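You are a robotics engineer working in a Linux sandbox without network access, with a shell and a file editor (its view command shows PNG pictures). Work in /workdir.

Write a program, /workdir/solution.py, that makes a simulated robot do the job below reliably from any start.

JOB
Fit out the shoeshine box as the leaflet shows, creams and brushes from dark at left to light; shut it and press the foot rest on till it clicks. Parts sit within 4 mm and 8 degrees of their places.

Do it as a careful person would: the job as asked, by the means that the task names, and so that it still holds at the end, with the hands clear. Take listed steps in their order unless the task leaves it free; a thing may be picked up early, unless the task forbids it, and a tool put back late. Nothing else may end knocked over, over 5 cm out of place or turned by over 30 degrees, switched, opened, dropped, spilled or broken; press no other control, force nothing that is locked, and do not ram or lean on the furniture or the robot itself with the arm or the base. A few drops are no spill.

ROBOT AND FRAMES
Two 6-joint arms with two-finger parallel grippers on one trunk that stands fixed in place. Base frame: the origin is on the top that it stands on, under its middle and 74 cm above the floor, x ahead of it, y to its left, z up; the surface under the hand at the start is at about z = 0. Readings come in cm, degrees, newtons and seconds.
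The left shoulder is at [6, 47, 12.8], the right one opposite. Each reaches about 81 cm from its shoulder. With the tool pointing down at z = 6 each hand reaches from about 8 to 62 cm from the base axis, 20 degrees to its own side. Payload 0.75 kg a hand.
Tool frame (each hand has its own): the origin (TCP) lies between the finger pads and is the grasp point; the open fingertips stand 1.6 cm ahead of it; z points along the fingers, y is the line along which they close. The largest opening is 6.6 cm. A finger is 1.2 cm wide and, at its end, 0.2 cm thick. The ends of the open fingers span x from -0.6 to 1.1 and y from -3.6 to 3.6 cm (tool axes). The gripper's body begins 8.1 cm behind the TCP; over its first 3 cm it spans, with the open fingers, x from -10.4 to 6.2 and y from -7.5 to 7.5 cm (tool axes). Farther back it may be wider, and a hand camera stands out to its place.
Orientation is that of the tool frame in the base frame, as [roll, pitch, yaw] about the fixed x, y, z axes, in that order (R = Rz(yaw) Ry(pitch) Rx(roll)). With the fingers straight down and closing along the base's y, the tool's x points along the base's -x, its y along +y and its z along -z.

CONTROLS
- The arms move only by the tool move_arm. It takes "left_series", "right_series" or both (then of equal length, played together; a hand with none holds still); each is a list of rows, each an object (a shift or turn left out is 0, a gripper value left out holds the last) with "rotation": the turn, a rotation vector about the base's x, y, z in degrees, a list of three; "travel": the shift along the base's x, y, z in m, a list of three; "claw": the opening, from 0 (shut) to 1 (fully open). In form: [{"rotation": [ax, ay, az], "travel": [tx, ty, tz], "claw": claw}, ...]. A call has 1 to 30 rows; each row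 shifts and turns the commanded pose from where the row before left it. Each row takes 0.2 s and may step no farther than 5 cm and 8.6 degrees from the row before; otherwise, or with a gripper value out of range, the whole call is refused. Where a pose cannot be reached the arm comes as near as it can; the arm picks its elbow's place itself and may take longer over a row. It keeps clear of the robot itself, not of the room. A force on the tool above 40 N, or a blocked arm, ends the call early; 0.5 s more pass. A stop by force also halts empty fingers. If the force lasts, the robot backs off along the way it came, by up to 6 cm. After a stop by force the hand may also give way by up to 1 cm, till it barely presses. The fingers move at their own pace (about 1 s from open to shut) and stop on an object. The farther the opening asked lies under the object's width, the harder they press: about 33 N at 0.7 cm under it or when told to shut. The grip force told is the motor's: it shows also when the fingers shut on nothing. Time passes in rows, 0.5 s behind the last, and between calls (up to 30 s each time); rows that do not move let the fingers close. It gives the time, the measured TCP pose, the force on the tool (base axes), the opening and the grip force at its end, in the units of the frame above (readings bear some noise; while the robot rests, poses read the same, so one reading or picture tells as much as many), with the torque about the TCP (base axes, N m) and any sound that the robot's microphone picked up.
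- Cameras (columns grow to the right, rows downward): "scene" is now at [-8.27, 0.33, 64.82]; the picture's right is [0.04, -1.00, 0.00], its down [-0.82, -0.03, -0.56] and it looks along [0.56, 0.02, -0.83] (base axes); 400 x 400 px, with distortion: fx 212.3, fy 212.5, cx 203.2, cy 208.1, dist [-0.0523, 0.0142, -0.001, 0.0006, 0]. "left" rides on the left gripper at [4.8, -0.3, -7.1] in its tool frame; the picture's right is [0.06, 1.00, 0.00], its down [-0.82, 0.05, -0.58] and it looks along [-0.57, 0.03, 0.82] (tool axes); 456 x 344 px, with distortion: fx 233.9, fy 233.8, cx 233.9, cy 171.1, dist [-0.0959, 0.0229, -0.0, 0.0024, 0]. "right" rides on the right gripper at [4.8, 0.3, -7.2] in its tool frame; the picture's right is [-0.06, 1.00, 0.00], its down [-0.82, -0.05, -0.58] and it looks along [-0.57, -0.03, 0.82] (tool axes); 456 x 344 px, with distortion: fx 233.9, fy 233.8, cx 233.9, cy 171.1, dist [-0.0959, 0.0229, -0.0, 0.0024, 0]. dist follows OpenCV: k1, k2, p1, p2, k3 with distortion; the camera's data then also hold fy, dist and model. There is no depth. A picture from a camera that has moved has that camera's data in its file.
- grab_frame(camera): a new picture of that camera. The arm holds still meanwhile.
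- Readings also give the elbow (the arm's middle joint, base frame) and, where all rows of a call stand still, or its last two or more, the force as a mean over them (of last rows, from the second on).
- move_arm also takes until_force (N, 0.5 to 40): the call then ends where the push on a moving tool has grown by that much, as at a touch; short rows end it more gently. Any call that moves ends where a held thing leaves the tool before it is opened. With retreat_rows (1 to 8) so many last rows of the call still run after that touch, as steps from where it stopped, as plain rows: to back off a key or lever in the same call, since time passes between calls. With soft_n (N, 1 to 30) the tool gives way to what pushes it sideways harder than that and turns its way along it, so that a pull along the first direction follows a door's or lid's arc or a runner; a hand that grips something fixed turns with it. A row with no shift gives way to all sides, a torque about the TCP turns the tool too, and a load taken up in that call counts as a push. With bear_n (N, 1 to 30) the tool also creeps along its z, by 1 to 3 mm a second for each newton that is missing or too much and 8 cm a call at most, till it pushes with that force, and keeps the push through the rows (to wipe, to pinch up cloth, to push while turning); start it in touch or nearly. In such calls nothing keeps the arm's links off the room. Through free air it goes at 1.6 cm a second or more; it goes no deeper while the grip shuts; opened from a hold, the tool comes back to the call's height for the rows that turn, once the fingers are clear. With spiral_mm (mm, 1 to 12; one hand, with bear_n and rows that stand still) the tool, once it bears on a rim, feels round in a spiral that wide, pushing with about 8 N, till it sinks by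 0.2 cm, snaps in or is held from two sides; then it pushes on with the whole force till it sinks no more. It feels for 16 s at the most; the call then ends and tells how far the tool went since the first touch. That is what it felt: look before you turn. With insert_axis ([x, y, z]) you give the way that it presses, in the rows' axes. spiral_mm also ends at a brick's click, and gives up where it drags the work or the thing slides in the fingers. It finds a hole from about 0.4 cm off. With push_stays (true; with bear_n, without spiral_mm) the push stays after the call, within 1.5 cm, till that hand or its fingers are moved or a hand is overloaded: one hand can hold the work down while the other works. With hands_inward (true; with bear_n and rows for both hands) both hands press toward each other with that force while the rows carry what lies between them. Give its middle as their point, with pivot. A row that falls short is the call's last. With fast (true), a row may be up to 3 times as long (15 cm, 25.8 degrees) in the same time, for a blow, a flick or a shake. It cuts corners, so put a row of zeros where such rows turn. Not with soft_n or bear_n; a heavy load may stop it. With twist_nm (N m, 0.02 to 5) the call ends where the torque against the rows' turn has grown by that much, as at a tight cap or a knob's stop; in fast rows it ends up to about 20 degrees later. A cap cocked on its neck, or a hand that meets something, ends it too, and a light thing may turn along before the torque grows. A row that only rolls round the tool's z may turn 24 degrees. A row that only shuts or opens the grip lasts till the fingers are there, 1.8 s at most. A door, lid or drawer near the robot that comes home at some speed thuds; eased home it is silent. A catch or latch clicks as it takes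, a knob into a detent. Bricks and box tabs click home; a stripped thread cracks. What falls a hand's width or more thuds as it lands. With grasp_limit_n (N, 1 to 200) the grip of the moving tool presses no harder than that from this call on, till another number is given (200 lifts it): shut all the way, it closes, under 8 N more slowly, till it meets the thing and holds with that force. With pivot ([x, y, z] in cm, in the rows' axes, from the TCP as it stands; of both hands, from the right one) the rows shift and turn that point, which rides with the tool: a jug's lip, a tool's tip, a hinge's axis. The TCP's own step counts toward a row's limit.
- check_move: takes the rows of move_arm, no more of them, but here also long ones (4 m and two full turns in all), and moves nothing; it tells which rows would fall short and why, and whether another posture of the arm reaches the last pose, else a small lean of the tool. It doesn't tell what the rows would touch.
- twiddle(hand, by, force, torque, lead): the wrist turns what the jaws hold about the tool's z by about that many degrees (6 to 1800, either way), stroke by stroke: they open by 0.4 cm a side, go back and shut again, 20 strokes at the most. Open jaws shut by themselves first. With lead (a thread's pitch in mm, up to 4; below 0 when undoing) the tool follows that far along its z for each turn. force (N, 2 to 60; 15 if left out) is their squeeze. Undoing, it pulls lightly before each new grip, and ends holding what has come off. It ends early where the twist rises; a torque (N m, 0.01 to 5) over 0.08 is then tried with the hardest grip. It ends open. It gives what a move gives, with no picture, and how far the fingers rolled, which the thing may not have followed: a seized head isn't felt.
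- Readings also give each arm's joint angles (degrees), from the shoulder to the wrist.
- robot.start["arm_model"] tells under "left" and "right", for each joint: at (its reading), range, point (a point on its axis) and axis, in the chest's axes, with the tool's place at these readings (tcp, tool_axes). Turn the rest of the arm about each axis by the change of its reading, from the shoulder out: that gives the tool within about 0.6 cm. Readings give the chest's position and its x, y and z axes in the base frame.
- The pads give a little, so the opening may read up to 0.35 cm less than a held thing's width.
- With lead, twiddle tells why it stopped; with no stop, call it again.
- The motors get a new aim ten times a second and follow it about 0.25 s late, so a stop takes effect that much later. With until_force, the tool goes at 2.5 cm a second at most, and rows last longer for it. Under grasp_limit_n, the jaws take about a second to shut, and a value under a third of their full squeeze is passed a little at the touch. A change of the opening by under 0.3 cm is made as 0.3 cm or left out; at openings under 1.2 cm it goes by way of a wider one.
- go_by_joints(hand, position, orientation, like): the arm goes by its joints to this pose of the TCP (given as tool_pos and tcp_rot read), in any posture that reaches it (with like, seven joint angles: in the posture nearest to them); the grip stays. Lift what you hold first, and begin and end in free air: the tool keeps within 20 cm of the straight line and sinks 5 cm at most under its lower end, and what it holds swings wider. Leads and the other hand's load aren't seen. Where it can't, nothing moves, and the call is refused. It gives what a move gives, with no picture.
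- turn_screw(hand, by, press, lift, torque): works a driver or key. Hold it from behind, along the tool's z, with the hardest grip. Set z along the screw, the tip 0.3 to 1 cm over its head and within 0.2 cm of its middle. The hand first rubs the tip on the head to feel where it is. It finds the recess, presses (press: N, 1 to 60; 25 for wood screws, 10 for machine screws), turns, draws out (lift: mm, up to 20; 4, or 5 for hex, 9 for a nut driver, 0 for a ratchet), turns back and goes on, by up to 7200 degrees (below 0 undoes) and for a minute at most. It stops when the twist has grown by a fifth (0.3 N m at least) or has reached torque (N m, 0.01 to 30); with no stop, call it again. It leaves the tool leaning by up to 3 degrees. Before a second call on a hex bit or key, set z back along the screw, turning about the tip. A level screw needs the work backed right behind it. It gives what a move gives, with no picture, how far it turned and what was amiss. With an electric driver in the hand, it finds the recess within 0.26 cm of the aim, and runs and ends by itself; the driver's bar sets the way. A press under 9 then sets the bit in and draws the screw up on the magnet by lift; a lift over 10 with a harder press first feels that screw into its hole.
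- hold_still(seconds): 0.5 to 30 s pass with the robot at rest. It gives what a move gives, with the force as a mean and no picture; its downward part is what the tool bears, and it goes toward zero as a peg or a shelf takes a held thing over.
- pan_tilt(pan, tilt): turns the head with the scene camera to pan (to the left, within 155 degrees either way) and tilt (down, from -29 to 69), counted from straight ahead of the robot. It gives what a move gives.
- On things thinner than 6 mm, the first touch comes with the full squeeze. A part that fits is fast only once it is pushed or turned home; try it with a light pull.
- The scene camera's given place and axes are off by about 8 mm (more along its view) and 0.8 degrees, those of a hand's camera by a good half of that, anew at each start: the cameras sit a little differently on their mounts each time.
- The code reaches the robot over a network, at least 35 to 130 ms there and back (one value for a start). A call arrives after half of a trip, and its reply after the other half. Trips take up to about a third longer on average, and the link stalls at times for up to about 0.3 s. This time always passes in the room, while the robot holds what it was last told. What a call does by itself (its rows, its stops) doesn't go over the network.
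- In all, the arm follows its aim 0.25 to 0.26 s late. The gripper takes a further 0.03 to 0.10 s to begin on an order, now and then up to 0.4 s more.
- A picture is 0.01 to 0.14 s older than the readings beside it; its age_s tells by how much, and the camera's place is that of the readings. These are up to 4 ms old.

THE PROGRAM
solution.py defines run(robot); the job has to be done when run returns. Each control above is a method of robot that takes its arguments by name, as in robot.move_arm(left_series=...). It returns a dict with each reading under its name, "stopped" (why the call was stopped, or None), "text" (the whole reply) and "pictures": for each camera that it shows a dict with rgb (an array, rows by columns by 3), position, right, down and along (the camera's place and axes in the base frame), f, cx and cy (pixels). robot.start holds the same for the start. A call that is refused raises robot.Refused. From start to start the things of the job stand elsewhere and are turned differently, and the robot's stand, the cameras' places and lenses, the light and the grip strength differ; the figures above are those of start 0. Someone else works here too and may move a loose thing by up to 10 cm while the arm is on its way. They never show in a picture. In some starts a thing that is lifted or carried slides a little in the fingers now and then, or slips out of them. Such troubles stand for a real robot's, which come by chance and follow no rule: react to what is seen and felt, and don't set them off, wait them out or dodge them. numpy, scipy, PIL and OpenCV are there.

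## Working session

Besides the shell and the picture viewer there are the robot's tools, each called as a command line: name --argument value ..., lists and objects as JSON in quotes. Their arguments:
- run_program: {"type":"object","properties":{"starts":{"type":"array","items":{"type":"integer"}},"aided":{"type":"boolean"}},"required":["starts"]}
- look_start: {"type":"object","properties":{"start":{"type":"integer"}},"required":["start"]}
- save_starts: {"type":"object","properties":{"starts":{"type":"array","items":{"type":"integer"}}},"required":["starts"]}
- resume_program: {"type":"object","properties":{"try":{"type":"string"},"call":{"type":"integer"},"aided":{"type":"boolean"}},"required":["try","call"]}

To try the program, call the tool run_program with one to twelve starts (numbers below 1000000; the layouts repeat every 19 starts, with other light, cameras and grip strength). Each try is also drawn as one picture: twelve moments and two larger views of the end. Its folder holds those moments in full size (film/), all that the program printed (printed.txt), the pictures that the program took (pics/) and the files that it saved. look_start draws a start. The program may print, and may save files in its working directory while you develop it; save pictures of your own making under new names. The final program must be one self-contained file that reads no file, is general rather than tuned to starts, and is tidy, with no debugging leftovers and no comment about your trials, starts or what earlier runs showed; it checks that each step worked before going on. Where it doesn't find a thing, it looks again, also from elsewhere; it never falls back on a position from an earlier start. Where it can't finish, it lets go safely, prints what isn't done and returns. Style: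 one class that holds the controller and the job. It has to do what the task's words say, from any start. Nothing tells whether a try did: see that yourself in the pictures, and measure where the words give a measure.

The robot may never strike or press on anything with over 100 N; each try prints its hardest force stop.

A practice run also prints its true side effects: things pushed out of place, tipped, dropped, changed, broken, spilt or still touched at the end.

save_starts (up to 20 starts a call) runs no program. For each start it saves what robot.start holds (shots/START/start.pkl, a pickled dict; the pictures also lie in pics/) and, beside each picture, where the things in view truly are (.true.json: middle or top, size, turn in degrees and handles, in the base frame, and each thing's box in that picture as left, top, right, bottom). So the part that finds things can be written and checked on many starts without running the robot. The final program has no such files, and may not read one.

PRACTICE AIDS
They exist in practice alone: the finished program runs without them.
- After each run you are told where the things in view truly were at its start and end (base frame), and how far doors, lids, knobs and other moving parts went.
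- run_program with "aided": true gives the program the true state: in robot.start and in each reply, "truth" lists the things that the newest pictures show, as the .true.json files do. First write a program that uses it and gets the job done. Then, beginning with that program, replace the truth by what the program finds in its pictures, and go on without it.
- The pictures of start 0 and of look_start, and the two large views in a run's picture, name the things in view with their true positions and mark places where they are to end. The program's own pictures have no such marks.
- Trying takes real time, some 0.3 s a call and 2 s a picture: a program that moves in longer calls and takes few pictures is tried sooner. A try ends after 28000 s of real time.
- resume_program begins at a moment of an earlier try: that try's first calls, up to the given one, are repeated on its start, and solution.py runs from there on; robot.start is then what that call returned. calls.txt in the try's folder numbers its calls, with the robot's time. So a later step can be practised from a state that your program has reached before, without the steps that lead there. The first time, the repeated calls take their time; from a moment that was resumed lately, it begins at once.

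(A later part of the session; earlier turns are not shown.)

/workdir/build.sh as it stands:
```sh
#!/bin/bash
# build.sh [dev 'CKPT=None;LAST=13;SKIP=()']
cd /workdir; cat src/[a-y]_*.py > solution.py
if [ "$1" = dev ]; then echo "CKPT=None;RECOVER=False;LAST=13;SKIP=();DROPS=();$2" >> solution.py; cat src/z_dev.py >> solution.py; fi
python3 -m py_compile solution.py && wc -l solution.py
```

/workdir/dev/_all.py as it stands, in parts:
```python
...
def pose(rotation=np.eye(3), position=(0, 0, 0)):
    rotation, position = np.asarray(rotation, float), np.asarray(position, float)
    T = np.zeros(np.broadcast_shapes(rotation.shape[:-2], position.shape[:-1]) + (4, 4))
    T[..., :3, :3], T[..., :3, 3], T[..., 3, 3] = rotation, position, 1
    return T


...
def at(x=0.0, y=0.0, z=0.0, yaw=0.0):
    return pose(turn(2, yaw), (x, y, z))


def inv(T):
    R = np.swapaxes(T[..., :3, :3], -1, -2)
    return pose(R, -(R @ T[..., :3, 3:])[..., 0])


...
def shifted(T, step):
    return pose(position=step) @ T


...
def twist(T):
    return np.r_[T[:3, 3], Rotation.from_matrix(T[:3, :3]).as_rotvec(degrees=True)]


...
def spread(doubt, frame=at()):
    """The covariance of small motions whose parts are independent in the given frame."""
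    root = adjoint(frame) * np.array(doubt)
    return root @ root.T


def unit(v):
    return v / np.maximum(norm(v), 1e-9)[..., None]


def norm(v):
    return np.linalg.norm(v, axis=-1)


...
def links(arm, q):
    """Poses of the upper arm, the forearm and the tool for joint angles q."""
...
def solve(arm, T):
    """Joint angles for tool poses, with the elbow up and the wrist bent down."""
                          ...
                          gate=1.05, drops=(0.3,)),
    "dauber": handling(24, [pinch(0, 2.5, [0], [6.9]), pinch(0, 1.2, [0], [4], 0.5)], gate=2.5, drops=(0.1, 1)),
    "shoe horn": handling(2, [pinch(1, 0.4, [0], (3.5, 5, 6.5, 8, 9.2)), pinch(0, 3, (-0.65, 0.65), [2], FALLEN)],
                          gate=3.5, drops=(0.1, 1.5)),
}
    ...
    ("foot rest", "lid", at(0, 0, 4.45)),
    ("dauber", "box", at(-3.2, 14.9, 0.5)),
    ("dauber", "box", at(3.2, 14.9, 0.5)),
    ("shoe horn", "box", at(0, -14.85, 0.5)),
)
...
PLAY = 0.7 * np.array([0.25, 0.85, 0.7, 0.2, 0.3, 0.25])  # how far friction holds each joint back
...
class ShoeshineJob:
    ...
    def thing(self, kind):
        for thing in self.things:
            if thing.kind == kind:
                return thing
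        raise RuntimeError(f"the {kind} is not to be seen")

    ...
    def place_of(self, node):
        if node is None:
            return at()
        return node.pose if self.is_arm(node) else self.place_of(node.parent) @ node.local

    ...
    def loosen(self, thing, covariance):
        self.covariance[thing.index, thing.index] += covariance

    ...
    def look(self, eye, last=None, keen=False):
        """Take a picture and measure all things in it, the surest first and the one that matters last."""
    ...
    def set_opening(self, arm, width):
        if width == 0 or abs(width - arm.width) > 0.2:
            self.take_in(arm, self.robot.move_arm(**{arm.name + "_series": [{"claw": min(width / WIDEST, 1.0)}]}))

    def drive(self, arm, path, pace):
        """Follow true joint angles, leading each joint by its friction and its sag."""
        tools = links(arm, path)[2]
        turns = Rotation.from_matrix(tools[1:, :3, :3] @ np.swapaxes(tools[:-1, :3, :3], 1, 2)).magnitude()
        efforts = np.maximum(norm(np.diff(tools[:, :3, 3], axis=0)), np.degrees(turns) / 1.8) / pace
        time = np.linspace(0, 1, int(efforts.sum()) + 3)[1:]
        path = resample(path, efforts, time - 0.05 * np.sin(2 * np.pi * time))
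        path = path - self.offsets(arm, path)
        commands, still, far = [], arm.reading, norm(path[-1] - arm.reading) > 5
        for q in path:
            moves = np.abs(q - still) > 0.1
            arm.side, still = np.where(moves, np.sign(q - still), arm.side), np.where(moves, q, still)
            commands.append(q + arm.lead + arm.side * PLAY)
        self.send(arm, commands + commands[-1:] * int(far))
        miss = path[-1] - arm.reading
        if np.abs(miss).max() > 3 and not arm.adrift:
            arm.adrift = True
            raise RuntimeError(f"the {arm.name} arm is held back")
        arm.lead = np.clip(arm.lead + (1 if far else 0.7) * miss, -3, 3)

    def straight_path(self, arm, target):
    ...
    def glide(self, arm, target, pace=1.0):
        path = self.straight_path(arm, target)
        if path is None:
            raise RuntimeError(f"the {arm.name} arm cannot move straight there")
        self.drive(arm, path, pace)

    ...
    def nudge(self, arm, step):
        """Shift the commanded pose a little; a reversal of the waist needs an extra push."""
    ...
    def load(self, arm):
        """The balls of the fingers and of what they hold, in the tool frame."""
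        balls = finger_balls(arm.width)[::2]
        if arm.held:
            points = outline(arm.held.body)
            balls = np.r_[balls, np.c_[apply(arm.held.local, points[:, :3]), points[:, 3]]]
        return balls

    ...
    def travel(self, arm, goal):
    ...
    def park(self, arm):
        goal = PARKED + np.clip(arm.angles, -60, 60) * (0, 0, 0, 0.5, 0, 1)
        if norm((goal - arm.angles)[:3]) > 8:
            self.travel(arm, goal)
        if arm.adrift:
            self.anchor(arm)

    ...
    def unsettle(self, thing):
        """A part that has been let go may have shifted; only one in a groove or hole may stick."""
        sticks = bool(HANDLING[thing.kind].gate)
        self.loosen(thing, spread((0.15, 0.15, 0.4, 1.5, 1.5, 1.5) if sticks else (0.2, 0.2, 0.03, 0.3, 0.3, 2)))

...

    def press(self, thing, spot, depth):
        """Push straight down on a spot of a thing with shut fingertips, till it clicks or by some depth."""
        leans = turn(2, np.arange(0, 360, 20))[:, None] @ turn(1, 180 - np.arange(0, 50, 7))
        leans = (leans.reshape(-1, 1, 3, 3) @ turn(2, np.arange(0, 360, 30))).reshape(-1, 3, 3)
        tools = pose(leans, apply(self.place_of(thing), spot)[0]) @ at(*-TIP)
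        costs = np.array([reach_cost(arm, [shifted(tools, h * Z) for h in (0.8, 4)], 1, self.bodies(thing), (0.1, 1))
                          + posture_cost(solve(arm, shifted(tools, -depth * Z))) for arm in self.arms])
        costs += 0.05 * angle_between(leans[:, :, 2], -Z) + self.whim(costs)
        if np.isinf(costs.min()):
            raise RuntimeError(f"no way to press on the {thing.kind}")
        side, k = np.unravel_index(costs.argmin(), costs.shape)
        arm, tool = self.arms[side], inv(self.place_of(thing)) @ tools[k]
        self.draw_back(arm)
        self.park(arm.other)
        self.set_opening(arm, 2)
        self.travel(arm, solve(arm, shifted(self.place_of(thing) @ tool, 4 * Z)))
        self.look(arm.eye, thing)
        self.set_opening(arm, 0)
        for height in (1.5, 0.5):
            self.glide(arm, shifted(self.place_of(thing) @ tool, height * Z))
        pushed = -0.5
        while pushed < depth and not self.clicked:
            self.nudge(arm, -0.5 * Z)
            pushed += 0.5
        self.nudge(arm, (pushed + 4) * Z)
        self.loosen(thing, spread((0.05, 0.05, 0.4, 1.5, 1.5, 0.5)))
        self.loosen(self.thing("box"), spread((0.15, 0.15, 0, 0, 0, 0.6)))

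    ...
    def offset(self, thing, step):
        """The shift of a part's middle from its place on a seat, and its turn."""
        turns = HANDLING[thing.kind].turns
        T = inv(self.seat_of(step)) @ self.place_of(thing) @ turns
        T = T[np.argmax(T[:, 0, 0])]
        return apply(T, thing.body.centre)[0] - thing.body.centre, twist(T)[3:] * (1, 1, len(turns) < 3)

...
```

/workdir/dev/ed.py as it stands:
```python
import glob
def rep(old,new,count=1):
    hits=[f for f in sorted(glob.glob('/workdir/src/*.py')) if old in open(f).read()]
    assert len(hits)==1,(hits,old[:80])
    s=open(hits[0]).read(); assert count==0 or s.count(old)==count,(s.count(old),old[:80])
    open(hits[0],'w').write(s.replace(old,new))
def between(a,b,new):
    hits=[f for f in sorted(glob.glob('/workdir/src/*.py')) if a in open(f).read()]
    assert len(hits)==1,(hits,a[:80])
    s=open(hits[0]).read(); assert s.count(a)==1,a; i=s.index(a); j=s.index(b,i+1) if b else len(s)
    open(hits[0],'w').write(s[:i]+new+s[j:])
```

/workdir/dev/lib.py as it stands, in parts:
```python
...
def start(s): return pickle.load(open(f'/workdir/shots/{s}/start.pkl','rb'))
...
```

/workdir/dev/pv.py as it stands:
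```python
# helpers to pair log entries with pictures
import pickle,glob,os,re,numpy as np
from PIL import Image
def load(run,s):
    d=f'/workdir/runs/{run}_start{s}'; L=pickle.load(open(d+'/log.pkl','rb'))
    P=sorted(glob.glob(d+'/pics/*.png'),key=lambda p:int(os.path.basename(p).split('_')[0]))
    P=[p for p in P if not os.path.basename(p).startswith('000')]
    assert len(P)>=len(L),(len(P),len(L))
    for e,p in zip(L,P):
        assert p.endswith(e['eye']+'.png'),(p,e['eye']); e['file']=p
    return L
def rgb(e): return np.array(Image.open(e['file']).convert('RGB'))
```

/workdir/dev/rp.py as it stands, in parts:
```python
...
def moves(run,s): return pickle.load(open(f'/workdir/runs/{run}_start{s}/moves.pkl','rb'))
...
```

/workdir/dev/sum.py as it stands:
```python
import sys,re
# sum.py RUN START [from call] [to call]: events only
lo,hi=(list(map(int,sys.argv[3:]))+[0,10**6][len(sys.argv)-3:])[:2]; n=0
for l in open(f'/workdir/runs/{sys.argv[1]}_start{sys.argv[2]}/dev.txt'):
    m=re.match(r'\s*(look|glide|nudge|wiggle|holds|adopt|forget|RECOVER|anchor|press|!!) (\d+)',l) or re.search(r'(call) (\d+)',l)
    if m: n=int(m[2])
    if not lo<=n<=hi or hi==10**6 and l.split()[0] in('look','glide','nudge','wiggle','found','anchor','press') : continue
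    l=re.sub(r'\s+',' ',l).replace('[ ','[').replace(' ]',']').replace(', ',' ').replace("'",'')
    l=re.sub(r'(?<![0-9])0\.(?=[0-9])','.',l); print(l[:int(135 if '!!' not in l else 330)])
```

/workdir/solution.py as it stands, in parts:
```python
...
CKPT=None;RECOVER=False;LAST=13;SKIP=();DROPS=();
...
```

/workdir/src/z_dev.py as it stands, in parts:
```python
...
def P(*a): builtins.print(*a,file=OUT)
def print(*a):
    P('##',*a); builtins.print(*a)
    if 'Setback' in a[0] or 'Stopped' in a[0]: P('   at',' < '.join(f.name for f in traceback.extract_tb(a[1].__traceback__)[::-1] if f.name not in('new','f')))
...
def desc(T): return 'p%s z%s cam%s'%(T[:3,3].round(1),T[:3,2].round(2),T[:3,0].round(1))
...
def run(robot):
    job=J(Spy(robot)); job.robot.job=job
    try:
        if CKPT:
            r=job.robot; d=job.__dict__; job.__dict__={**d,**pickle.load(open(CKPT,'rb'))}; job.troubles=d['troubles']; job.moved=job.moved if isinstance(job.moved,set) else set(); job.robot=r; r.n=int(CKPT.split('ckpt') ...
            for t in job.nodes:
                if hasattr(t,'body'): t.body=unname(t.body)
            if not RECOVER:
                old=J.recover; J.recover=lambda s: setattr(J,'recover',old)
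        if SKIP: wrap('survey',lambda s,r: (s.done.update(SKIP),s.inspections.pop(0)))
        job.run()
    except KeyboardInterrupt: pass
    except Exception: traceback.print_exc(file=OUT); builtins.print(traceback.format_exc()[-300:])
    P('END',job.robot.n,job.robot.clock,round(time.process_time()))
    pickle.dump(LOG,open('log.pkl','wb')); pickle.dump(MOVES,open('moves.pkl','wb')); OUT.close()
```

```bash
cd /workdir && python3 dev/sum.py 021 48 484 512 | cut -c1-190 | grep -v "None None"; echo; python3 dev/sum.py 021 55 511 575 | cut -c1-190| grep -v "None None"; for s in 49 50 51 52 53 54; do awk '/^STEP 10/{f=1} f&&/plan|holds/{print; n++} n==2{exit}' runs/021_start$s/dev.txt | sed 's/  */ /g' | tr '\n' ' '; echo; done
```

```text
 look 484 right box None | q .73 [.01 -.12 -.22 .16 .03 .03] bad: [] 
 sits True .48 [.01 -.12 -.22 .16 .03 .03] 
STEP 10 foot rest call 484 clock 852.5 cpu 76 
 plan left 2.10 p[63.8 26.5 3.4] z[.01 -.87 -.5] cam[-0. .5 -.9] [-3. 61. 46. -62. 78. 103.] 
 look 489 left box .68 | q .64 [63.82 23.81 .88 .06 -.1 1.] bad: [] 
 look 491 left box .71 | q .65 [63.84 23.87 .89 -.02 -.15 .84] bad: [] 
 shut 494 left 5.12 
 holds 494 left width 5.12 miss [.05 -.06 -.01 .21 .03 -.18] 
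 look 496 left box .55 | q .71 [63.75 23.88 2.98 .28 .56 .48] bad: [] 
 put left [0. 0. .3 0. 0. 0.] p[47.7 2.5 14.8] z[.01 -.87 -.5] cam[-0. .5 -.9] [-33. 33. 76. -66. 51. 92.] 
 !! 497 move_arm stopped in row 5 (left hand): the held thing left the tool; the commanded pose is now the measured one stopped in row 5 (left hand): the held thing left the tool; the comman
 forget 497 foot rest [64.6 23.8 13.7 -.3 -9.7 .7] 
## Setback: the foot rest has slipped out of the fingers 
 at take_in < send < drive < travel < carry < line_up < deliver < do_step < work 
RECOVER 497 
 anchor 499 left [.08 -.2 -.51 -.15 -.14 .04] [.08 -.2 -.51 -.15 -.14 .04] [.7 -6.1 .0 70.6 31.0 86.0 -60.7] 
 anchor 500 right [.04 -.24 -.08 -.04 -.03 -.01] [.04 -.24 -.08 -.04 -.03 -.01] [.7 -5.7 .0 71.3 7.4 88.3 63.1] 
 hint [64.3 26.8 2.3] 
 hint [64.3 26.8 2.3] 
 adopt 508 left foot rest [64.3 26.8 .9 -0. 0. -1.2] together sc306 c[64.3 26.8 2.3] tilt 0 TRUE [([63.9 26.0 2.3] 0)] 
STEP 10 foot rest call 508 clock 903.5 cpu 88 
 plan left .92 p[64.3 25.6 3.] z[-.02 -.77 -.64] cam[0. .6 -.8] [-6. 63. 37. -51. 80. 95.] 

 look 511 right box None | q .75 [-.02 -.11 -.18 .21 -.04 .32] bad: [] 
 sits True .42 [-.02 -.11 -.18 .21 -.04 .32] 
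STEP 10 foot rest call 511 clock 922.9 cpu 90 
 plan left 2.14 p[64. 25.9 3.4] z[-0. -.87 -.5] cam[0. .5 -.9] [-4. 62. 44. -62. 79. 102.] 
 look 517 left box .52 | q .53 [63.99 23.15 .86 .19 -.06 .34] bad: [] 
 look 519 left box .63 | q .51 [64.01 23.15 .87 .25 -.09 .18] bad: [] 
 shut 521 left 5.1 
 holds 521 left width 5.1 miss [.03 -.02 -.02 -.01 -.16 -.16] 
 look 523 left box .44 | q .72 [63.89 23.09 2.98 -.06 1.3 -.23] bad: [] 
 put left [0. 0. .3 0. 0. 0.] p[47.6 2. 14.7] z[.01 -.86 -.51] cam[-0. .5 -.9] [-34. 33. 75. -65. 51. 90.] 
 !! 524 move_arm stopped in row 4 (left hand): the held thing left the tool; the commanded pose is now the measured one stopped in row 4 (left hand): the held thing left the tool; the comman
 forget 524 foot rest [64.6 23. 10.9 -.7 -6.2 -.5] 
## Setback: the foot rest has slipped out of the fingers 
 at take_in < send < drive < travel < carry < line_up < deliver < do_step < work 
RECOVER 524 
 anchor 526 left [.04 -.27 -.22 -.33 -.22 .12] [.04 -.27 -.22 -.33 -.22 .12] [.1 -5.1 .0 68.7 31.1 88.6 -60.7] 
 anchor 527 right [.03 -.33 .01 -.04 -.28 .04] [.03 -.33 .01 -.04 -.28 .04] [-.2 -4.6 .0 70.2 12.7 88.6 59.9] 
 hint [64.1 24.2 2.1] 
 hint [64. 24.3 2.2] 
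 adopt 537 left foot rest [64.3 24.2 .7 -1.4 -11.3 -4.] together sc53 c[64.1 24.2 2.1] tilt 11 TRUE [([63.4 24.1 2.3] 0)] 
STEP 10 foot rest call 537 clock 980.8 cpu 103 
 plan left 3.62 p[64.1 27. 3.1] z[.04 -.88 -.47] cam[.2 .5 -.9] [-2. 60. 49. -64. 77. 118.] 
 look 540 left box .51 | q .00 [64.3 24.14 .73 -1.48 -11.3 -3.91] bad: [foot rest] 
 look 542 left box .46 | q .00 [64.31 24.13 .73 -1.49 -11.31 -3.89] bad: [foot rest] 
 shut 547 left 5.1 
 holds 547 left width 5.1 miss [.13 -.01 -.1 .31 .94 -.65] 
 look 549 left box .54 | q .00 [64.27 24.22 2.83 -1.04 -11.38 -3.98] bad: [lid foot rest] 
 look 553 right box None | q .00 [64.27 24.38 7.79 -.9 -11.25 -3.95] bad: [foot rest] 
 look 554 left box .56 | q .00 [64.33 24.32 7.83 -.82 -11.18 -3.91] bad: [foot rest] 
 forget 557 foot rest [60. 40.7 1.5 -.3 -.1 56.3] 
## Setback: the foot rest is not to be made out in the fingers 
 at watch < pick_up < do_step < work 
RECOVER 559 
 hint [59.1 41.1 2.9] 
 hint [59.5 40.7 2.2] 
 adopt 571 left foot rest [59.5 40.7 .9 -0. -0. 56.2] together sc187 c[59.5 40.7 2.2] tilt 0 TRUE [([58.9 40.5 2.3] 0)] 
STEP 10 foot rest call 571 clock 1061.0 cpu 120 
 plan left .86 p[60.5 40. 3.] z[.64 -.43 -.64] cam[-.5 .4 -.8] [2. 29. 104. -84. 27. 108.] 
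 plan left 2.19 p[63.9 25.6 3.4] z[-0.01 -0.87 -0.5 ] cam[ 0. 0.5 -0.9] [ -4. 62. 44. -62. 79. 102.]  holds 503 left width 5.11 miss [0.09 0.01 0.05 0.04 0.1 0. ] 
 plan left 2.21 p[63.4 25.5 3.4] z[-0. -0.87 -0.5 ] cam[ 0. 0.5 -0.9] [ -4. 60. 48. -62. 78. 104.]  holds 513 left width 5.13 miss [ 0.03 0. -0.04 0.02 -0.04 0.61] 
 plan left 2.36 p[63.4 25.1 3.4] z[-0.01 -0.87 -0.5 ] cam[ 0. 0.5 -0.9] [ -5. 61. 46. -62. 78. 103.]  holds 591 left width 5.12 miss [ 0.11 0.01 -0.09 -0.12 -0.07 -0.32] 
 plan left 2.24 p[63.1 26. 3.4] z[ 0. -0.87 -0.5 ] cam[-0. 0.5 -0.9] [ -4. 59. 50. -62. 77. 105.]  holds 631 left width 5.1 miss [-0.18 0.08 -0.14 0.11 0.13 0.68] 
 plan left 2.09 p[63.7 25.7 3.4] z[-0. -0.87 -0.5 ] cam[ 0. 0.5 -0.9] [ -4. 61. 46. -62. 78. 103.]  holds 481 left width 5.09 miss [ 0.09 -0.07 0.01 0.09 -0.07 -0.11] 
 plan left 2.13 p[63.3 26.7 3.3] z[ 0.01 -0.87 -0.5 ] cam[-0. 0.5 -0.9] [ -3. 59. 50. -62. 78. 105.]  holds 498 left width 5.11 miss [ 0.08 -0.01 -0.01 0.2 -0.07 -0.06] 
```

```bash
cd /workdir && python3 dev/sum.py 021 51 308 372 | cut -c1-150 | grep -v "None None"; echo; python3 dev/sum.py 021 51 482 549 | cut -c1-150| grep -v "None None" | tail -48
```

```text
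 look 308 right box .64 | q .63 [.03 .02 -.01 -.04 -.06 -105.05] bad: [] 
 sits True .12 [.03 .02 -.01 -.04 -.06 -105.05] 
STEP 5 brown cream call 308 clock 563.2 cpu 52 
 plan left 8.13 p[49.3 37.8 4.4] z[-.02 .5 -.87] cam[0. -.9 -.5] [-24. 32. 85. 27. 79. -125.] 
 look 314 left box None | q .68 [49.3 38.1 .9 -.01 .08 -177.28] bad: [] 
 look 316 left box None | q .62 [49.32 38.08 .91 .05 .34 -177.28] bad: [] 
 shut 321 left 4.5 
 holds 321 left width 4.5 miss [.03 -.18 -.23 .75 .71 .24] 
 look 323 left box None | q .84 [48.76 38.14 3.74 -.74 1.47 -176.01] bad: [] 
 way 6.17 p[-0. .1 3.3] z[.01 -.5 -.86] cam[0. .9 -.5] -> p[.2 -.1 1.3] z[-.48 .13 .87] cam[.8 -.2 .5] at [42. 5. 18. -5. -110. -85.] 
 look 325 left box .65 | q .80 [42.21 5.29 18.01 -4.24 -109.9 -85.4] bad: [] 
 plan right 6.17 p[41.4 6.3 18.] z[0. .97 -.24] cam[-1. .1 .2] [44. 33. 80. 94. 44. -6.] 
 look 328 right box .65 | q .78 [42.12 5.34 17.89 -4.55 -110.12 -84.95] bad: [] 
 look 330 right box .66 | q .78 [42.1 5.32 17.88 -4.84 -110.4 -85.12] bad: [] 
 shut 335 right 4.45 
 holds 335 right width 4.45 miss [.09 .13 -.12 .01 -.06 -.11] 
 look 338 left box .65 | q .78 [41.89 5.18 17.59 -4.49 -109.8 -84.81] bad: [] 
 way 3.52 p[.1 -0. 1.4] z[-.49 .13 .86] cam[.8 -.2 .5] -> p[-.3 -1.1 2.8] z[.26 .97 0.] cam[0. -0. -1.] at [46. 6. 17. -89. 22. -100.] 
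 look 342 right box .63 | q .79 [46.06 6.26 17.65 -88.49 21.76 -98.66] bad: [] 
 plan left 3.52 p[48.3 7.9 18.8] z[.34 -.81 -.47] cam[-.9 -.3 -.2] [-33. 17. 96. -73. 31. 13.] 
 look 345 left box .69 | q .58 [46.07 6.26 17.53 -88.23 22.76 -99.71] bad: [] 
 look 347 left box .57 | q .61 [46.01 6.33 17.5 -88.39 23.44 -100.26] bad: [] 
 shut 349 left 4.45 
 holds 349 left width 4.45 miss [0. -.05 -.05 -.44 .15 -.07] 
 look 352 right box .73 | q .79 [46.1 6.23 17.41 -88.62 21.47 -99.59] bad: [] 
 way .92 p[-.2 -1. 2.7] z[.26 .97 -.03] cam[-0. -0. -1.] -> p[.2 -0. 5.4] z[-.5 0. -.87] cam[.9 -0. -.5] at [48. -0. 14. 3. 19. -108.] 
 look 355 left box .70 | q .76 [47.6 -.19 13.67 3.11 20.77 -107.58] bad: [] 
 plan right .92 p[48.3 -1.9 18.8] z[.04 .7 -.72] cam[-.4 -.7 -.7] [37. 34. 58. 37. 61. -41.] 
 look 358 right box .74 | q .78 [47.54 -.32 13.78 3.65 20.01 -107.65] bad: [] 
 look 360 right box .74 | q .73 [47.57 -.33 13.77 3.95 19.75 -107.68] bad: [] 
## Setback: the fingers do not get around the brown cream 
 at take_hold < hand_over < deliver < do_step < work 
RECOVER 364 
STEP 5 brown cream call 368 clock 687.6 cpu 63 
 way 1.04 p[-.3 -.8 2.6] z[.26 .97 -.01] cam[-0. -0. -1.] -> p[-.2 .1 5.4] z[.43 -.25 -.87] cam[-.7 .4 -.5] at [42. -8. 14. 35. 21. -15
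 look 371 left box .58 | q .79 [42.69 -7.84 13.57 35.09 22.49 -151.42] bad: [] 

 look 482 right box .67 | q .87 [.03 .12 -0. .01 -.12 -178.24] bad: [] 
 sits True .41 [.03 .12 -0. .01 -.12 -178.24] 
STEP 8 cream brush call 482 clock 871.7 cpu 76 
 plan left 4.81 p[56.3 38.8 4.4] z[-.02 -.87 -.5] cam[0. .5 -.9] [10. 46. 74. -59. 84. 122.] 
 look 487 left box .66 | q .73 [56.26 36.8 .89 -.14 .09 178.68] bad: [] 
 look 489 left box .76 | q .62 [56.26 36.77 .89 -.11 .04 178.72] bad: [] 
 shut 491 left 3.9 
 holds 491 left width 3.9 miss [-.05 -.07 -.03 .34 -.11 .44] 
 look 493 left box .58 | q .49 [56.21 36.45 3.89 .62 3.65 178.68] bad: [] 
 way 2.63 p[-0. -2. 3.5] z[-0. .85 -.53] cam[-0. -.5 -.8] -> p[0. 3.8 3.8] z[-0. -.5 -.87] cam[-0. .9 -.5] at [41. 8. 14. 13. 0. 160.] 
 look 495 left box .60 | q .42 [40.7 8.02 14.19 13.43 1.11 160.27] bad: [] 
 plan right 2.63 p[40.1 4.3 18.1] z[.02 .48 -.87] cam[-.4 -.8 -.5] [51. 40. 43. 17. 73. -19.] 
 look 498 right box .70 | q .57 [40.7 8.31 13.94 13.01 -2.56 160.21] bad: [] 
 look 500 right box .71 | q .60 [40.73 8.38 13.89 12.86 -3.22 159.86] bad: [] 
 shut 503 right 3.9 
 holds 503 right width 3.9 miss [.03 -.01 -.04 -.31 .38 -.01] 
 look 506 left box .61 | q .63 [40.63 8.21 13.16 13.15 -2.08 159.88] bad: [] 
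 put right [.18 0. 1.21 -14.12 -0. 179.45] p[50.3 1.4 6.6] z[.14 .51 -.85] cam[.1 -.9 -.5] [43. 50. 49. 20. 56. -56.] 
 look 511 left box .66 | q .69 [.43 -.42 8.89 -14.59 4.75 179.13] bad: [] 
 look 512 right box .66 | q .53 [.48 -.32 8.85 -14.25 5.31 178.95] bad: [dauber] 
 glide 513 [-.18 .14 7.02 12.82 -1.26 -179.2] F [7.2 6.7 -.5] 3.9 
 glide 514 [.24 -.06 5.14 -13.94 .1 179.45] F [6.0 5.7 -.9] 3.9 
 look 515 left box .65 | q .75 [.25 -.05 5.16 -14.24 .26 179.43] bad: [] 
 look 516 right box .59 | q .54 [.29 .01 5.17 -14.18 .13 179.37] bad: [] 
 glide 517 [.37 .15 3.51 -14.88 -.98 178.97] F [.1 .4 .6] 3.9 
 look 518 left box .69 | q .76 [.38 .15 3.54 -15.17 -.92 178.94] bad: [] 
 look 519 right box .58 | q .59 [.42 .21 3.57 -15.15 -1.14 178.94] bad: [] 
 glide 520 [-0. -0. 1.06 14.16 .15 -179.07] F [1.2 1.2 .1] 3.9 
 glide 521 [.26 -.01 2.68 14.24 -.15 -179.17] F [-2.3 -1.4 -2.2] 3.9 
 glide 522 [.44 .05 1.36 14.49 -.09 -179.41] F [-.4 -.1 1.8] 3.9 
 glide 523 [.07 -.25 1.83 -13.18 .89 179.46] F [.2 .9 -3.3] 3.9 
 glide 524 [.14 -.19 1.19 13.53 -.79 -179.38] F [-.7 .0 .5] 3.9 
 glide 525 [.03 -.08 2.11 13.25 -.36 -179.25] F [1.0 -1.2 -2.0] 3.9 
 glide 526 [.03 -.15 1.18 -13.44 -.16 179.3] F [-2.8 -2.8 -1.2] 3.9 
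 glide 527 [.16 -.01 2.81 13.51 -.09 -179.39] F [.2 .6 -2.1] 3.9 
 glide 528 [.29 .05 2.14 14.34 .35 -179.4] F [-.5 1.1 .3] 3.9 
 look 531 left box .69 | q .91 [.27 -.22 -0. 0. -.07 179.4] bad: [] 
 look 532 right box .63 | q .93 [.25 -.22 -.01 0. 0. 178.91] bad: [] 
 look 535 left box .69 | q .93 [.22 -.23 -.01 -.01 -0. 179.03] bad: [] 
 look 539 right box .67 | q .83 [.26 -.23 -.02 -.14 .11 178.55] bad: [] 
 sits False 1.13 [.26 -.23 -.02 -.14 .11 178.55] 
STEP 8 cream brush call 544 clock 978.6 cpu 87 
 look 546 left box .69 | q .93 [.24 -.25 -.02 -0. .02 178.97] bad: [] 
 look 549 right box .72 | q .61 [.3 -.18 -.03 -.13 .46 178.41] bad: [] 
 sits False 1.15 [.3 -.18 -.03 -.13 .46 178.41] 
STEP 9 lid call 549 clock 990.3 cpu 89 
 plan right .00 p[49.1 -30.4 4.5] z[.5 -.01 -.87] cam[.9 -0. .5] [27. 15. 113. -29. 28. -129.] 
```

```bash
cd /workdir/dev && python3 - <<'E'
from ed import *
rep('''at(-3.2, 14.9, 0.5)),''','''at(-3.2, 14.9, 0.8)),''')
rep('''at(3.2, 14.9, 0.5)),''','''at(3.2, 14.9, 0.8)),''')
rep('''at(0, -14.85, 0.5)),''','''at(0, -14.85, 0.8)),''')
rep('''gate=2.5, drops=(0.1, 1)),''','''gate=2.2, drops=(0, 0.7)),''')
rep('''gate=3.5, drops=(0.1, 1.5)),''','''gate=3.2, drops=(0, 1.2)),''')
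rep('''    def press(self, thing, spot, depth):
        """Push straight down on a spot of a thing with shut fingertips, till it clicks or by some depth."""
''','''    def point_at(self, thing, spot, depth):
        """Bring shut fingertips just over a spot of a thing; gives the arm, which has room to push this deep."""
''')
rep('''            self.glide(arm, shifted(self.place_of(thing) @ tool, height * Z))
        pushed = -0.5
''','''            self.glide(arm, shifted(self.place_of(thing) @ tool, height * Z))
        return arm

    def press(self, thing, spot, depth):
        """Push straight down on a spot of a thing, till it clicks or by some depth."""
        arm, pushed = self.point_at(thing, spot, depth), -0.5
''')
rep('''        if SKIP: wrap''','''        if EXP: exec(open(EXP).read(),{**globals(),'job':job,'s':job}); raise KeyboardInterrupt
        if SKIP: wrap''')
E
sed -i 's/DROPS=();\$2/DROPS=();EXP=None;$2/' ../build.sh
cat > exp1.py <<'E'
b=s.thing('cream brush'); s.now=8
def tr(k):
    t=[x for x in s.robot.pic.get('truth') or [] if x['name'].startswith(k.split()[0]) and x['name'].endswith(k.split()[1])]
    return t and (t[0]['centre'],t[0]['yaw'],t[0]['tilt'])
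def drag(thing,want,depth,back,mode):
    T=s.place_of(thing); way=inv(T)[:3,:3]@unit(want)
    arm=s.point_at(thing,2*thing.body.centre*Z-back*way,1.5)
    before=s.offset(thing,thing.step); t0=tr(thing.kind); top=arm.pose.copy(); P('DRAG',arm.name,want,depth,back,mode,desc(arm.pose),arm.angles.round(),'from',before[0],before[1],t0)
    s.nudge(arm,-(0.5+depth)*Z); start=arm.pose.copy(); P('   down',(start-top)[:3,3])
    for _ in range(7):
        rest=(want-(arm.pose-start)[:3,3])*(1,1,0)
        if rest@unit(want)<0.06: break
        s.nudge(arm,0.7*rest); P('   moved',(arm.pose-start)[:3,3],s.robot.last[arm.name+'_wrist_force'])
    s.nudge(arm,4*Z); s.set_opening(arm,3)
    s.unsettle(thing); s.loosen(s.thing('box'),spread((0.15, 0.15, 0, 0, 0, 0.6))); s.look(arm.eye,thing,keen=True)
    after=s.offset(thing,thing.step); P('   RESULT',after[0]-before[0],after[1]-before[1],t0,tr(thing.kind),'box',twist(s.place_of(s.thing('box')))[[0,1,5]])
for want,depth,back in (((-.3,.25,0),.6,1.2),((0,.35,0),.6,0),((.35,0,0),.6,1.2),((0,-.35,0),1.0,0),((-.35,0,0),.3,1.2),((.3,.25,0),1.0,1.2)):
    drag(b,np.array(want),depth,back,0)
b=s.thing('black brush'); s.now=7
for want,depth,back in (((-.3,.25,0),.6,1.2),((.3,-.25,0),.6,1.2)):
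    drag(b,np.array(want),depth,back,0)
b=s.thing('brown cream'); s.now=5
for want,depth,back in (((-.3,.25,0),.6,1.5),((.3,-.25,0),.6,1.5)):
    drag(b,np.array(want),depth,back,0)
E
cd ..; ls runs/021_start51/*.pkl | tr '\n' ' '; ./build.sh dev 'CKPT="/workdir/runs/021_start51/ckpt549.pkl";EXP="/workdir/dev/exp1.py"'; sed -n 548,551p runs/021_start51/calls.txt
```

```text
runs/021_start51/ckpt146.pkl runs/021_start51/ckpt183.pkl runs/021_start51/ckpt234.pkl runs/021_start51/ckpt30.pkl runs/021_start51/ckpt308.pkl runs/021_start51/ckpt364.pkl runs/021_start51/ckpt368.pkl runs/021_start51/ckpt405.pkl runs/021_start51/ckpt434.pkl runs/021_start51/ckpt482.pkl runs/021_start51/ckpt544.pkl runs/021_start51/ckpt549.pkl runs/021_start51/ckpt582.pkl runs/021_start51/ckpt635.pkl runs/021_start51/ckpt66.pkl runs/021_start51/ckpt672.pkl runs/021_start51/ckpt705.pkl runs/021_start51/log.pkl runs/021_start51/moves.pkl 2415 solution.py
548 990.3 s move_arm
549 990.4 s grab_frame
550 993.3 s move_arm
551 1000.2 s move_arm
```

resume_program --try "021_start51" --call 549 --aided true

```text
start 51: the program crashed; ended at 990 s after 0 calls; force stops 0; side effects: none; picture: runs/022_start51/film.png
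truly, at the start (base frame, cm): long divider middle [63.0, -1.0, 2.9], turned 90.0 degrees; short divider middle [39.0, 21.0, 2.9], turned 90.0 degrees; short divider middle [39.0, 26.0, 2.9], turned 90.0 degrees; short divider middle [39.0, 31.0, 2.9], turned 90.0 degrees; black shoe cream middle [49.0, 30.5, 3.5], turned 90.0 degrees; brown shoe cream middle [49.0, 38.5, 3.5], turned 90.0 degrees; white shoe cream middle [49.0, 22.5, 3.5], turned 90.0 degrees; black shine brush middle [63.2, 37.5, 2.6], turned 90.0 degrees; cream shine brush middle [56.0, 37.5, 2.6], turned 90.0 degrees; round dauber middle [56.5, 21.0, 5.5], turned 90.0 degrees; round dauber middle [56.5, 27.0, 5.5], turned 90.0 degrees; shoe horn middle [39.0, 39.0, 6.2], turned 90.0 degrees; shoeshine lid middle [50.5, -29.8, 3.7], turned 180.0 degrees; foot rest middle [63.3, 23.1, 2.3], turned 90.0 degrees; shoeshine box leaflet middle [18.8, 13.2, 13.3], turned 86.0 degrees; shoeshine box middle [47.0, -0.2, 4.6], turned 90.0 degrees
truly, at the end (base frame, cm): long divider middle [47.0, -0.5, 3.7], turned 90.0 degrees; short divider middle [43.1, 3.5, 3.7], turned 90.0 degrees; short divider middle [43.0, -4.5, 3.7], turned -90.0 degrees; short divider middle [50.9, -0.5, 3.7], turned 90.0 degrees; black shoe cream middle [43.1, -8.6, 4.3], turned 25.0 degrees; brown shoe cream middle [43.0, -0.4, 4.3], turned -64.0 degrees; white shoe cream middle [43.1, 7.5, 4.3], turned -172.0 degrees; black shine brush middle [50.9, -6.6, 3.4], turned 92.0 degrees; cream shine brush middle [51.2, 5.4, 3.4], turned 89.0 degrees; round dauber middle [56.5, 21.0, 5.5], turned 90.0 degrees; round dauber middle [56.5, 27.0, 5.5], turned 90.0 degrees; shoe horn middle [39.0, 39.0, 6.2], turned 90.0 degrees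; shoeshine lid middle [50.5, -29.8, 3.7], turned 180.0 degrees; foot rest middle [63.3, 23.1, 2.3], turned 90.0 degrees; shoeshine box middle [47.0, -0.2, 4.6], turned 90.0 degrees; blue work board middle [50.5, 4.0, 1.6], turned 90.0 degrees
Traceback (most recent call last):
  File "solution.py", line 2401, in run
    job=J(Spy(robot)); job.robot.job=job
          ~~~^^^^^^^
  File "solution.py", line 2308, in __init__
    def __init__(s,r): s.r=r; s.start=r.start; s.Refused=r.Refused; s.n=0; s.last={}; s.pic=None; s.clock=0; s.dropped=set(); s.fuse=None; s.rng=np.random.default_rng(int(abs(np.sum(r.start['pictures']['scene']['position']))*1e4))
                                                                                                                                                                                      ~~~~~~~~~~~~~~~~~~~^^^^^^^^^
KeyError: 'scene'
```

```bash
cd /workdir/dev && python3 - <<'E'
from ed import *
rep('''s.r=r; s.start=r.start;''','''s.r=r; s.start=pickle.load(open('/workdir/shots/0/start.pkl','rb')) if CKPT else r.start;''')
rep('''np.sum(r.start['pictures']''','''np.sum(s.start['pictures']''')
E
cd ..; ./build.sh dev 'CKPT="/workdir/runs/021_start51/ckpt549.pkl";EXP="/workdir/dev/exp1.py"'
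```

```text
2415 solution.py
```

resume_program --try "021_start51" --call 549 --aided true

```text
start 51: the program ran to its end; ended at 1026 s after 32 calls; force stops 0; side effects: none; picture: runs/023_start51/film.png
truly, at the start (base frame, cm): long divider middle [63.0, -1.0, 2.9], turned 90.0 degrees; short divider middle [39.0, 21.0, 2.9], turned 90.0 degrees; short divider middle [39.0, 26.0, 2.9], turned 90.0 degrees; short divider middle [39.0, 31.0, 2.9], turned 90.0 degrees; black shoe cream middle [49.0, 30.5, 3.5], turned 90.0 degrees; brown shoe cream middle [49.0, 38.5, 3.5], turned 90.0 degrees; white shoe cream middle [49.0, 22.5, 3.5], turned 90.0 degrees; black shine brush middle [63.2, 37.5, 2.6], turned 90.0 degrees; cream shine brush middle [56.0, 37.5, 2.6], turned 90.0 degrees; round dauber middle [56.5, 21.0, 5.5], turned 90.0 degrees; round dauber middle [56.5, 27.0, 5.5], turned 90.0 degrees; shoe horn middle [39.0, 39.0, 6.2], turned 90.0 degrees; shoeshine lid middle [50.5, -29.8, 3.7], turned 180.0 degrees; foot rest middle [63.3, 23.1, 2.3], turned 90.0 degrees; shoeshine box leaflet middle [18.8, 13.2, 13.3], turned 86.0 degrees; shoeshine box middle [47.0, -0.2, 4.6], turned 90.0 degrees
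truly, at the end (base frame, cm): long divider middle [47.0, -0.5, 3.7], turned 90.0 degrees; short divider middle [50.9, -0.5, 3.7], turned 90.0 degrees; black shoe cream middle [43.1, -8.6, 4.3], turned 25.0 degrees; brown shoe cream middle [43.0, -0.4, 4.3], turned -64.0 degrees; white shoe cream middle [43.1, 7.5, 4.3], turned -172.0 degrees; black shine brush middle [50.9, -6.6, 3.4], turned 92.0 degrees; cream shine brush middle [51.1, 5.5, 3.4], turned 89.0 degrees; round dauber middle [56.5, 21.0, 5.5], turned 90.0 degrees; round dauber middle [56.5, 27.0, 5.5], turned 90.0 degrees; shoe horn middle [39.0, 39.0, 6.2], turned 90.0 degrees; shoeshine lid middle [50.5, -29.8, 3.7], turned 180.0 degrees; foot rest middle [63.3, 23.1, 2.3], turned 90.0 degrees; shoeshine box middle [47.0, -0.2, 4.6], turned 90.0 degrees; blue work board middle [50.5, 4.0, 1.6], turned 90.0 degrees; shoeshine box leaflet middle [18.8, 13.2, 13.3], turned 86.0 degrees
", line 1747, in draw_back
    self.drive(arm, best[1], 1.0)
    ~~~~~~~~~~^^^^^^^^^^^^^^^^^^^
  File "solution.py", line 2332, in new
    r=old(self,*a,**k)
  File "solution.py", line 1626, in drive
    raise RuntimeError(f"the {arm.name} arm is held back")
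RuntimeError: the right arm is held back
```

```bash
cd /workdir; sed 's/  */ /g; s/\[ /[/g' runs/023_start51/dev.txt | cut -c1-200 | head -50
```

```text
 look 552 right box 0.58 | q 0.90 [0.3 -0.2 -0.03 -0.11 0.58 178.26] bad: []
 shut 553 right 0.0
DRAG right [-0.3 0.25 0. ] 0.6 1.2 0 p[51.6 3.6 7.1] z[0.44 0.36 -0.82] cam[-0.9 -0.1 -0.5] [50. 51. 45. -8. 49. 43.] from [0.3 -0.19 -0.03] [-0.37 -0.07 -1.74] ([51.2, 5.4, 3.4], 89.0, 0)
 press 556 [51.86 3.81 6.94] F [0.3, 0.3, 7.7]
 down [0.21 0.23 -0.21]
 press 557 [51.88 3.83 6.93] F [0.9, 0.2, 9.4]
 moved [0.01 0.02 -0.01] [0.9, 0.2, 9.4]
 press 558 [51.87 3.84 6.95] F [1.1, -1.3, 7.9]
 moved [0.01 0.03 0. ] [1.1, -1.3, 7.9]
 press 559 [51.87 3.85 6.94] F [1.8, 0.4, 8.7]
 moved [0.01 0.04 -0. ] [1.8, 0.4, 8.7]
 press 560 [51.87 3.86 6.94] F [3.6, 2.5, 8.7]
 moved [0. 0.05 -0. ] [3.6, 2.5, 8.7]
 press 561 [51.86 3.86 6.94] F [2.0, -1.4, 8.5]
 moved [-0. 0.05 -0. ] [2.0, -1.4, 8.5]
 press 562 [51.85 3.86 6.94] F [5.5, 3.1, 9.3]
 moved [-0.01 0.05 -0. ] [5.5, 3.1, 9.3]
 press 563 [51.85 3.86 6.94] F [4.1, 1.0, 7.7]
 moved [-0.02 0.05 -0. ] [4.1, 1.0, 7.7]
 press 564 [50.08 4.66 8.97] F [-3.0, -5.0, -0.6]
 look 566 right box 0.62 | q 0.68 [0.3 -0.17 -0.06 -0.29 0.24 178.65] bad: []
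 RESULT [-0.01 0.02 -0.02] [0.22 -0.11 0.38] ([51.2, 5.4, 3.4], 89.0, 0) ([51.1, 5.5, 3.4], 89.0, 0) box [46.8 -1. -0.63]
 look 570 right box 0.63 | q 0.79 [0.29 -0.18 -0.06 -0.14 -0.19 178.9 ] bad: []
 shut 571 right 0.0
DRAG right [0. 0.35 0. ] 0.6 0 0 p[50.8 4.3 7.1] z[0.44 0.38 -0.81] cam[-0.9 -0.1 -0.5] [51. 50. 47. -8. 47. 44.] from [0.28 -0.19 -0.06] [0.12 -0.09 -1.1 ] ([51.1, 5.5, 3.4], 89.0, 0)
 press 574 [50.88 4.38 6.99] F [3.6, 4.7, 4.1]
 down [0.13 0.11 -0.15]
 press 575 [50.81 4.36 6.98] F [-2.9, -4.5, -0.6]
 moved [-0.07 -0.03 -0.01] [-2.9, -4.5, -0.6]
 press 576 [50.8 4.64 7.37] F [-4.7, -5.2, 0.0]
 moved [-0.09 0.26 0.39] [-4.7, -5.2, 0.0]
 press 577 [50.88 4.73 7.36] F [-4.1, -6.8, -0.7]
 moved [-0.01 0.35 0.38] [-4.1, -6.8, -0.7]
 press 578 [50.92 4.8 11.05] F [-4.1, -5.1, -0.7]
 look 580 right box 0.66 | q 0.90 [0.27 -0.2 -0.06 -0.01 -0.33 179.01] bad: []
 RESULT [-0.01 -0.02 0. ] [0.09 0.09 0.1 ] ([51.1, 5.5, 3.4], 89.0, 0) ([51.1, 5.5, 3.4], 89.0, 0) box [46.78 -0.96 -0.79]
Traceback (most recent call last):
 File "solution.py", line 2409, in run
 if EXP: exec(open(EXP).read(),{**globals(),'job':job,'s':job}); raise KeyboardInterrupt
 ~~~~^^^^^^^^^^^^^^^^^^^^^^^^^^^^^^^^^^^^^^^^^^^^^^^^^^
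 File "<string>", line 18, in <module>
 File "<string>", line 7, in drag
 File "solution.py", line 2127, in point_at
 self.draw_back(arm)
 ~~~~~~~~~~~~~~^^^^^
 File "solution.py", line 1747, in draw_back
 self.drive(arm, best[1], 1.0)
 ~~~~~~~~~~^^^^^^^^^^^^^^^^^^^
 File "solution.py", line 2332, in new
 r=old(self,*a,**k)
```

```bash
cd /workdir/dev; tail -5 ../runs/023_start51/calls.txt; python3 - <<'E'
from rp import *
for m in moves('023',51): print(m[0],m[1],'cmd',m[2].round(1),'read',m[3].round(1),'lead',m[7].round(1),'miss',m[8].round(1))
E
ls ../runs/023_start51 ../runs/023_start51/film
```

```text
577 1020.5 s move_arm
578 1022.7 s move_arm
579 1023.9 s move_arm
580 1023.9 s grab_frame
581 1026.1 s move_arm
551 right cmd [50.2 49.3 40.7 -5.5 51.7 43.5] read [49.7 49.7 42.2 -5.3 51.4 43.4] lead [ 0.2 -1.  -1.1 -0.1  0.5  0.2] miss [ 0.   0.2 -0.7  0.1  0.2 -0.8]
554 right cmd [50.2 50.  44.6 -6.  47.8 44. ] read [49.8 50.7 45.1 -5.7 47.9 43.4] lead [ 0.3 -1.3 -0.9 -0.2  0.1  0.4] miss [ 0.  -0.3  0.1 -0.1 -0.4  0.2]
555 right cmd [50.2 50.1 46.  -6.3 45.8 44.4] read [49.8 51.  45.8 -6.  46.6 43.8] lead [ 0.2 -1.4 -0.5 -0.2 -0.4  0.5] miss [-0.  -0.2  0.7  0.  -0.7  0.1]
567 right cmd [52.1 50.5 30.6 -6.4 60.8 44.5] read [51.8 50.9 32.4 -6.5 60.4 44.5] lead [ 0.2 -1.  -1.3 -0.1  0.2  0.2] miss [-0.   0.4 -0.8  0.1  0.5 -0.2]
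569 right cmd [51.  48.3 40.7 -6.1 51.7 44.3] read [51.1 50.9 40.8 -6.  52.  44.3] lead [ 0.1 -2.  -0.6 -0.3 -0.   0.1] miss [-0.1 -1.   0.7 -0.2 -0.2 -0.1]
572 right cmd [50.8 47.6 45.6 -6.6 46.9 44.9] read [50.8 50.6 44.6 -6.  48.1 44.3] lead [ 0.2 -2.4  0.5 -0.4 -1.   0.4] miss [ 0.  -0.4  1.1 -0.1 -1.   0.2]
573 right cmd [50.8 47.6 47.9 -6.8 44.3 45.4] read [50.8 50.1 47.7 -6.4 44.8 44.4] lead [ 0.2 -2.1 -0.1 -0.3 -0.5  0.6] miss [ 0.1  0.5 -0.8  0.1  0.7  0.4]
../runs/023_start51:
calls.txt
dev.txt
film
film.png
log.pkl
moves.pkl
pics
printed.txt
solution.py

../runs/023_start51/film:
00_990s.png
01_990s.png
02_990s.png
03_990s.png
04_990s.png
05_990s.png
06_1026s.png
07_1026s.png
08_1026s.png
09_1026s.png
10_1026s.png
11_1026s.png
```

```bash
cd /workdir/dev
python3 - <<'E'
from ed import *
rep('''        miss = path[-1] - arm.reading
        if np.abs(miss).max() > 3 and not arm.adrift:
            arm.adrift = True
            raise RuntimeError(f"the {arm.name} arm is held back")
        arm.lead = np.clip(arm.lead + (1 if far else 0.7) * miss, -3, 3)
''','''        error = twist(inv(tools[-1]) @ arm.pose)
        if (norm(error[:3]) > 2.5 or norm(error[3:]) > 5) and not arm.adrift:
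            arm.adrift = True
            raise RuntimeError(f"the {arm.name} arm is held back")
        arm.lead = np.clip(arm.lead + (1 if far else 0.7) * (path[-1] - arm.reading), -3, 3)
''')
E
grep -h " put " ../runs/021_start5[024]/dev.txt | sed 's/  */ /g; s/\[ /[/g' | awk '{print}' | grep -v "p\[47\|p\[46" | sed -n '4,9p' | cut -c1-150
cat > exp2.py <<'E'
s.now=8; rng=np.random.default_rng(1); R=[]
posts=[(1,(43,50,49,20,56,-56)),(0,(-40,51,48,-41,77,89)),(1,(56,41,59,-15,65,46)),(0,(-43,43,55,-10,83,94))]
for side,q in posts:
    arm=s.arms[side]; T0=links(arm,np.array(q,float))[2]; T0[2,3]=10.5
    s.park(arm.other); s.set_opening(arm,1.5); s.travel(arm,solve(arm,shifted(T0,4*Z))); P('POST',desc(T0),solve(arm,T0).round())
    for rep_ in range(3):
      for V in (0,1.5,2.5):
        T=shifted(T0,np.r_[rng.normal(size=2)*.3,0]); s.drive(arm,np.linspace(arm.angles,solve(arm,shifted(T,np.array([-1,rng.normal()*2,6]))),9),2); s.glide(arm,shifted(T,np.r_[rng.normal(size=2)*.15,4])); s.glide(arm,shifted(T,np.r_[rng.normal(size=2)*.07,1.3]))
        goal=solve(arm,T); above=solve(arm,shifted(T,(1.2 if V==0 else .8)*Z)); sg=np.where(goal>=above,1,-1); sg[1]=1
        above=above-V*PLAY*sg
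        if V: above[1]=min(above[1],goal[1]-V*PLAY[1])
        E=[]
        for k in range(4):
            if k:
                lead=arm.lead; s.drive(arm,np.linspace(arm.angles,above,5),1); arm.lead=lead
            up=(arm.pose-T)[:3,3]
            s.drive(arm,np.linspace(arm.angles,goal,5),1); E.append(np.r_[(arm.pose-T)[:3,3],up,arm.angles-goal])
        R.append((side,q,V,np.array(E))); P(V,np.array(E)[:,:3].ravel())
        pickle.dump(R,open('exp.pkl','wb'))
E
cd ..; ./build.sh dev 'CKPT="/workdir/runs/021_start51/ckpt549.pkl";EXP="/workdir/dev/exp2.py"'
```

```text
 put right [0. 0. 0.1 0. 0. -15. ] p[43.1 -9.2 6.9] z[0.01 -0.01 -1. ] cam[-0.7 0.7 -0. ] [46. 39. 61. -1. 80. 91.]
 put left [0. 0. 0.1 0. 0. 60. ] p[43.2 -0.4 7.1] z[-0.32 -0.55 -0.77] cam[0.4 0.7 -0.6] [-40. 51. 48. -40. 77. 89.]
 put left [0. 0. 0.1 0. 0. -45. ] p[43.2 7.5 7. ] z[-0.01 -0. -1. ] cam[-0.7 -0.7 0. ] [-47. 42. 56. -0. 82. -91.]
 put right [0.12 0. 0.71 0. -6. 0. ] p[50.3 -10. 6.1] z[0.11 0.19 -0.98] cam[-0. 1. 0.2] [38. 41. 60. 5. 68. 126.]
 put left [0.12 0. 0.71 0. -6. 0. ] p[50.5 7.5 6.2] z[0.1 -0.16 -0.98] cam[0. 1. -0.2] [-41. 47. 49. -4. 73. 51.]
 put left [0. 0. 0.1 0. 0. 150. ] p[44. 14.7 9.2] z[-0.16 -0.28 -0.94] cam[-0.5 -0.8 0.3] [-33. 30. 75. -20. 75. -87.]
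2415 solution.py
```

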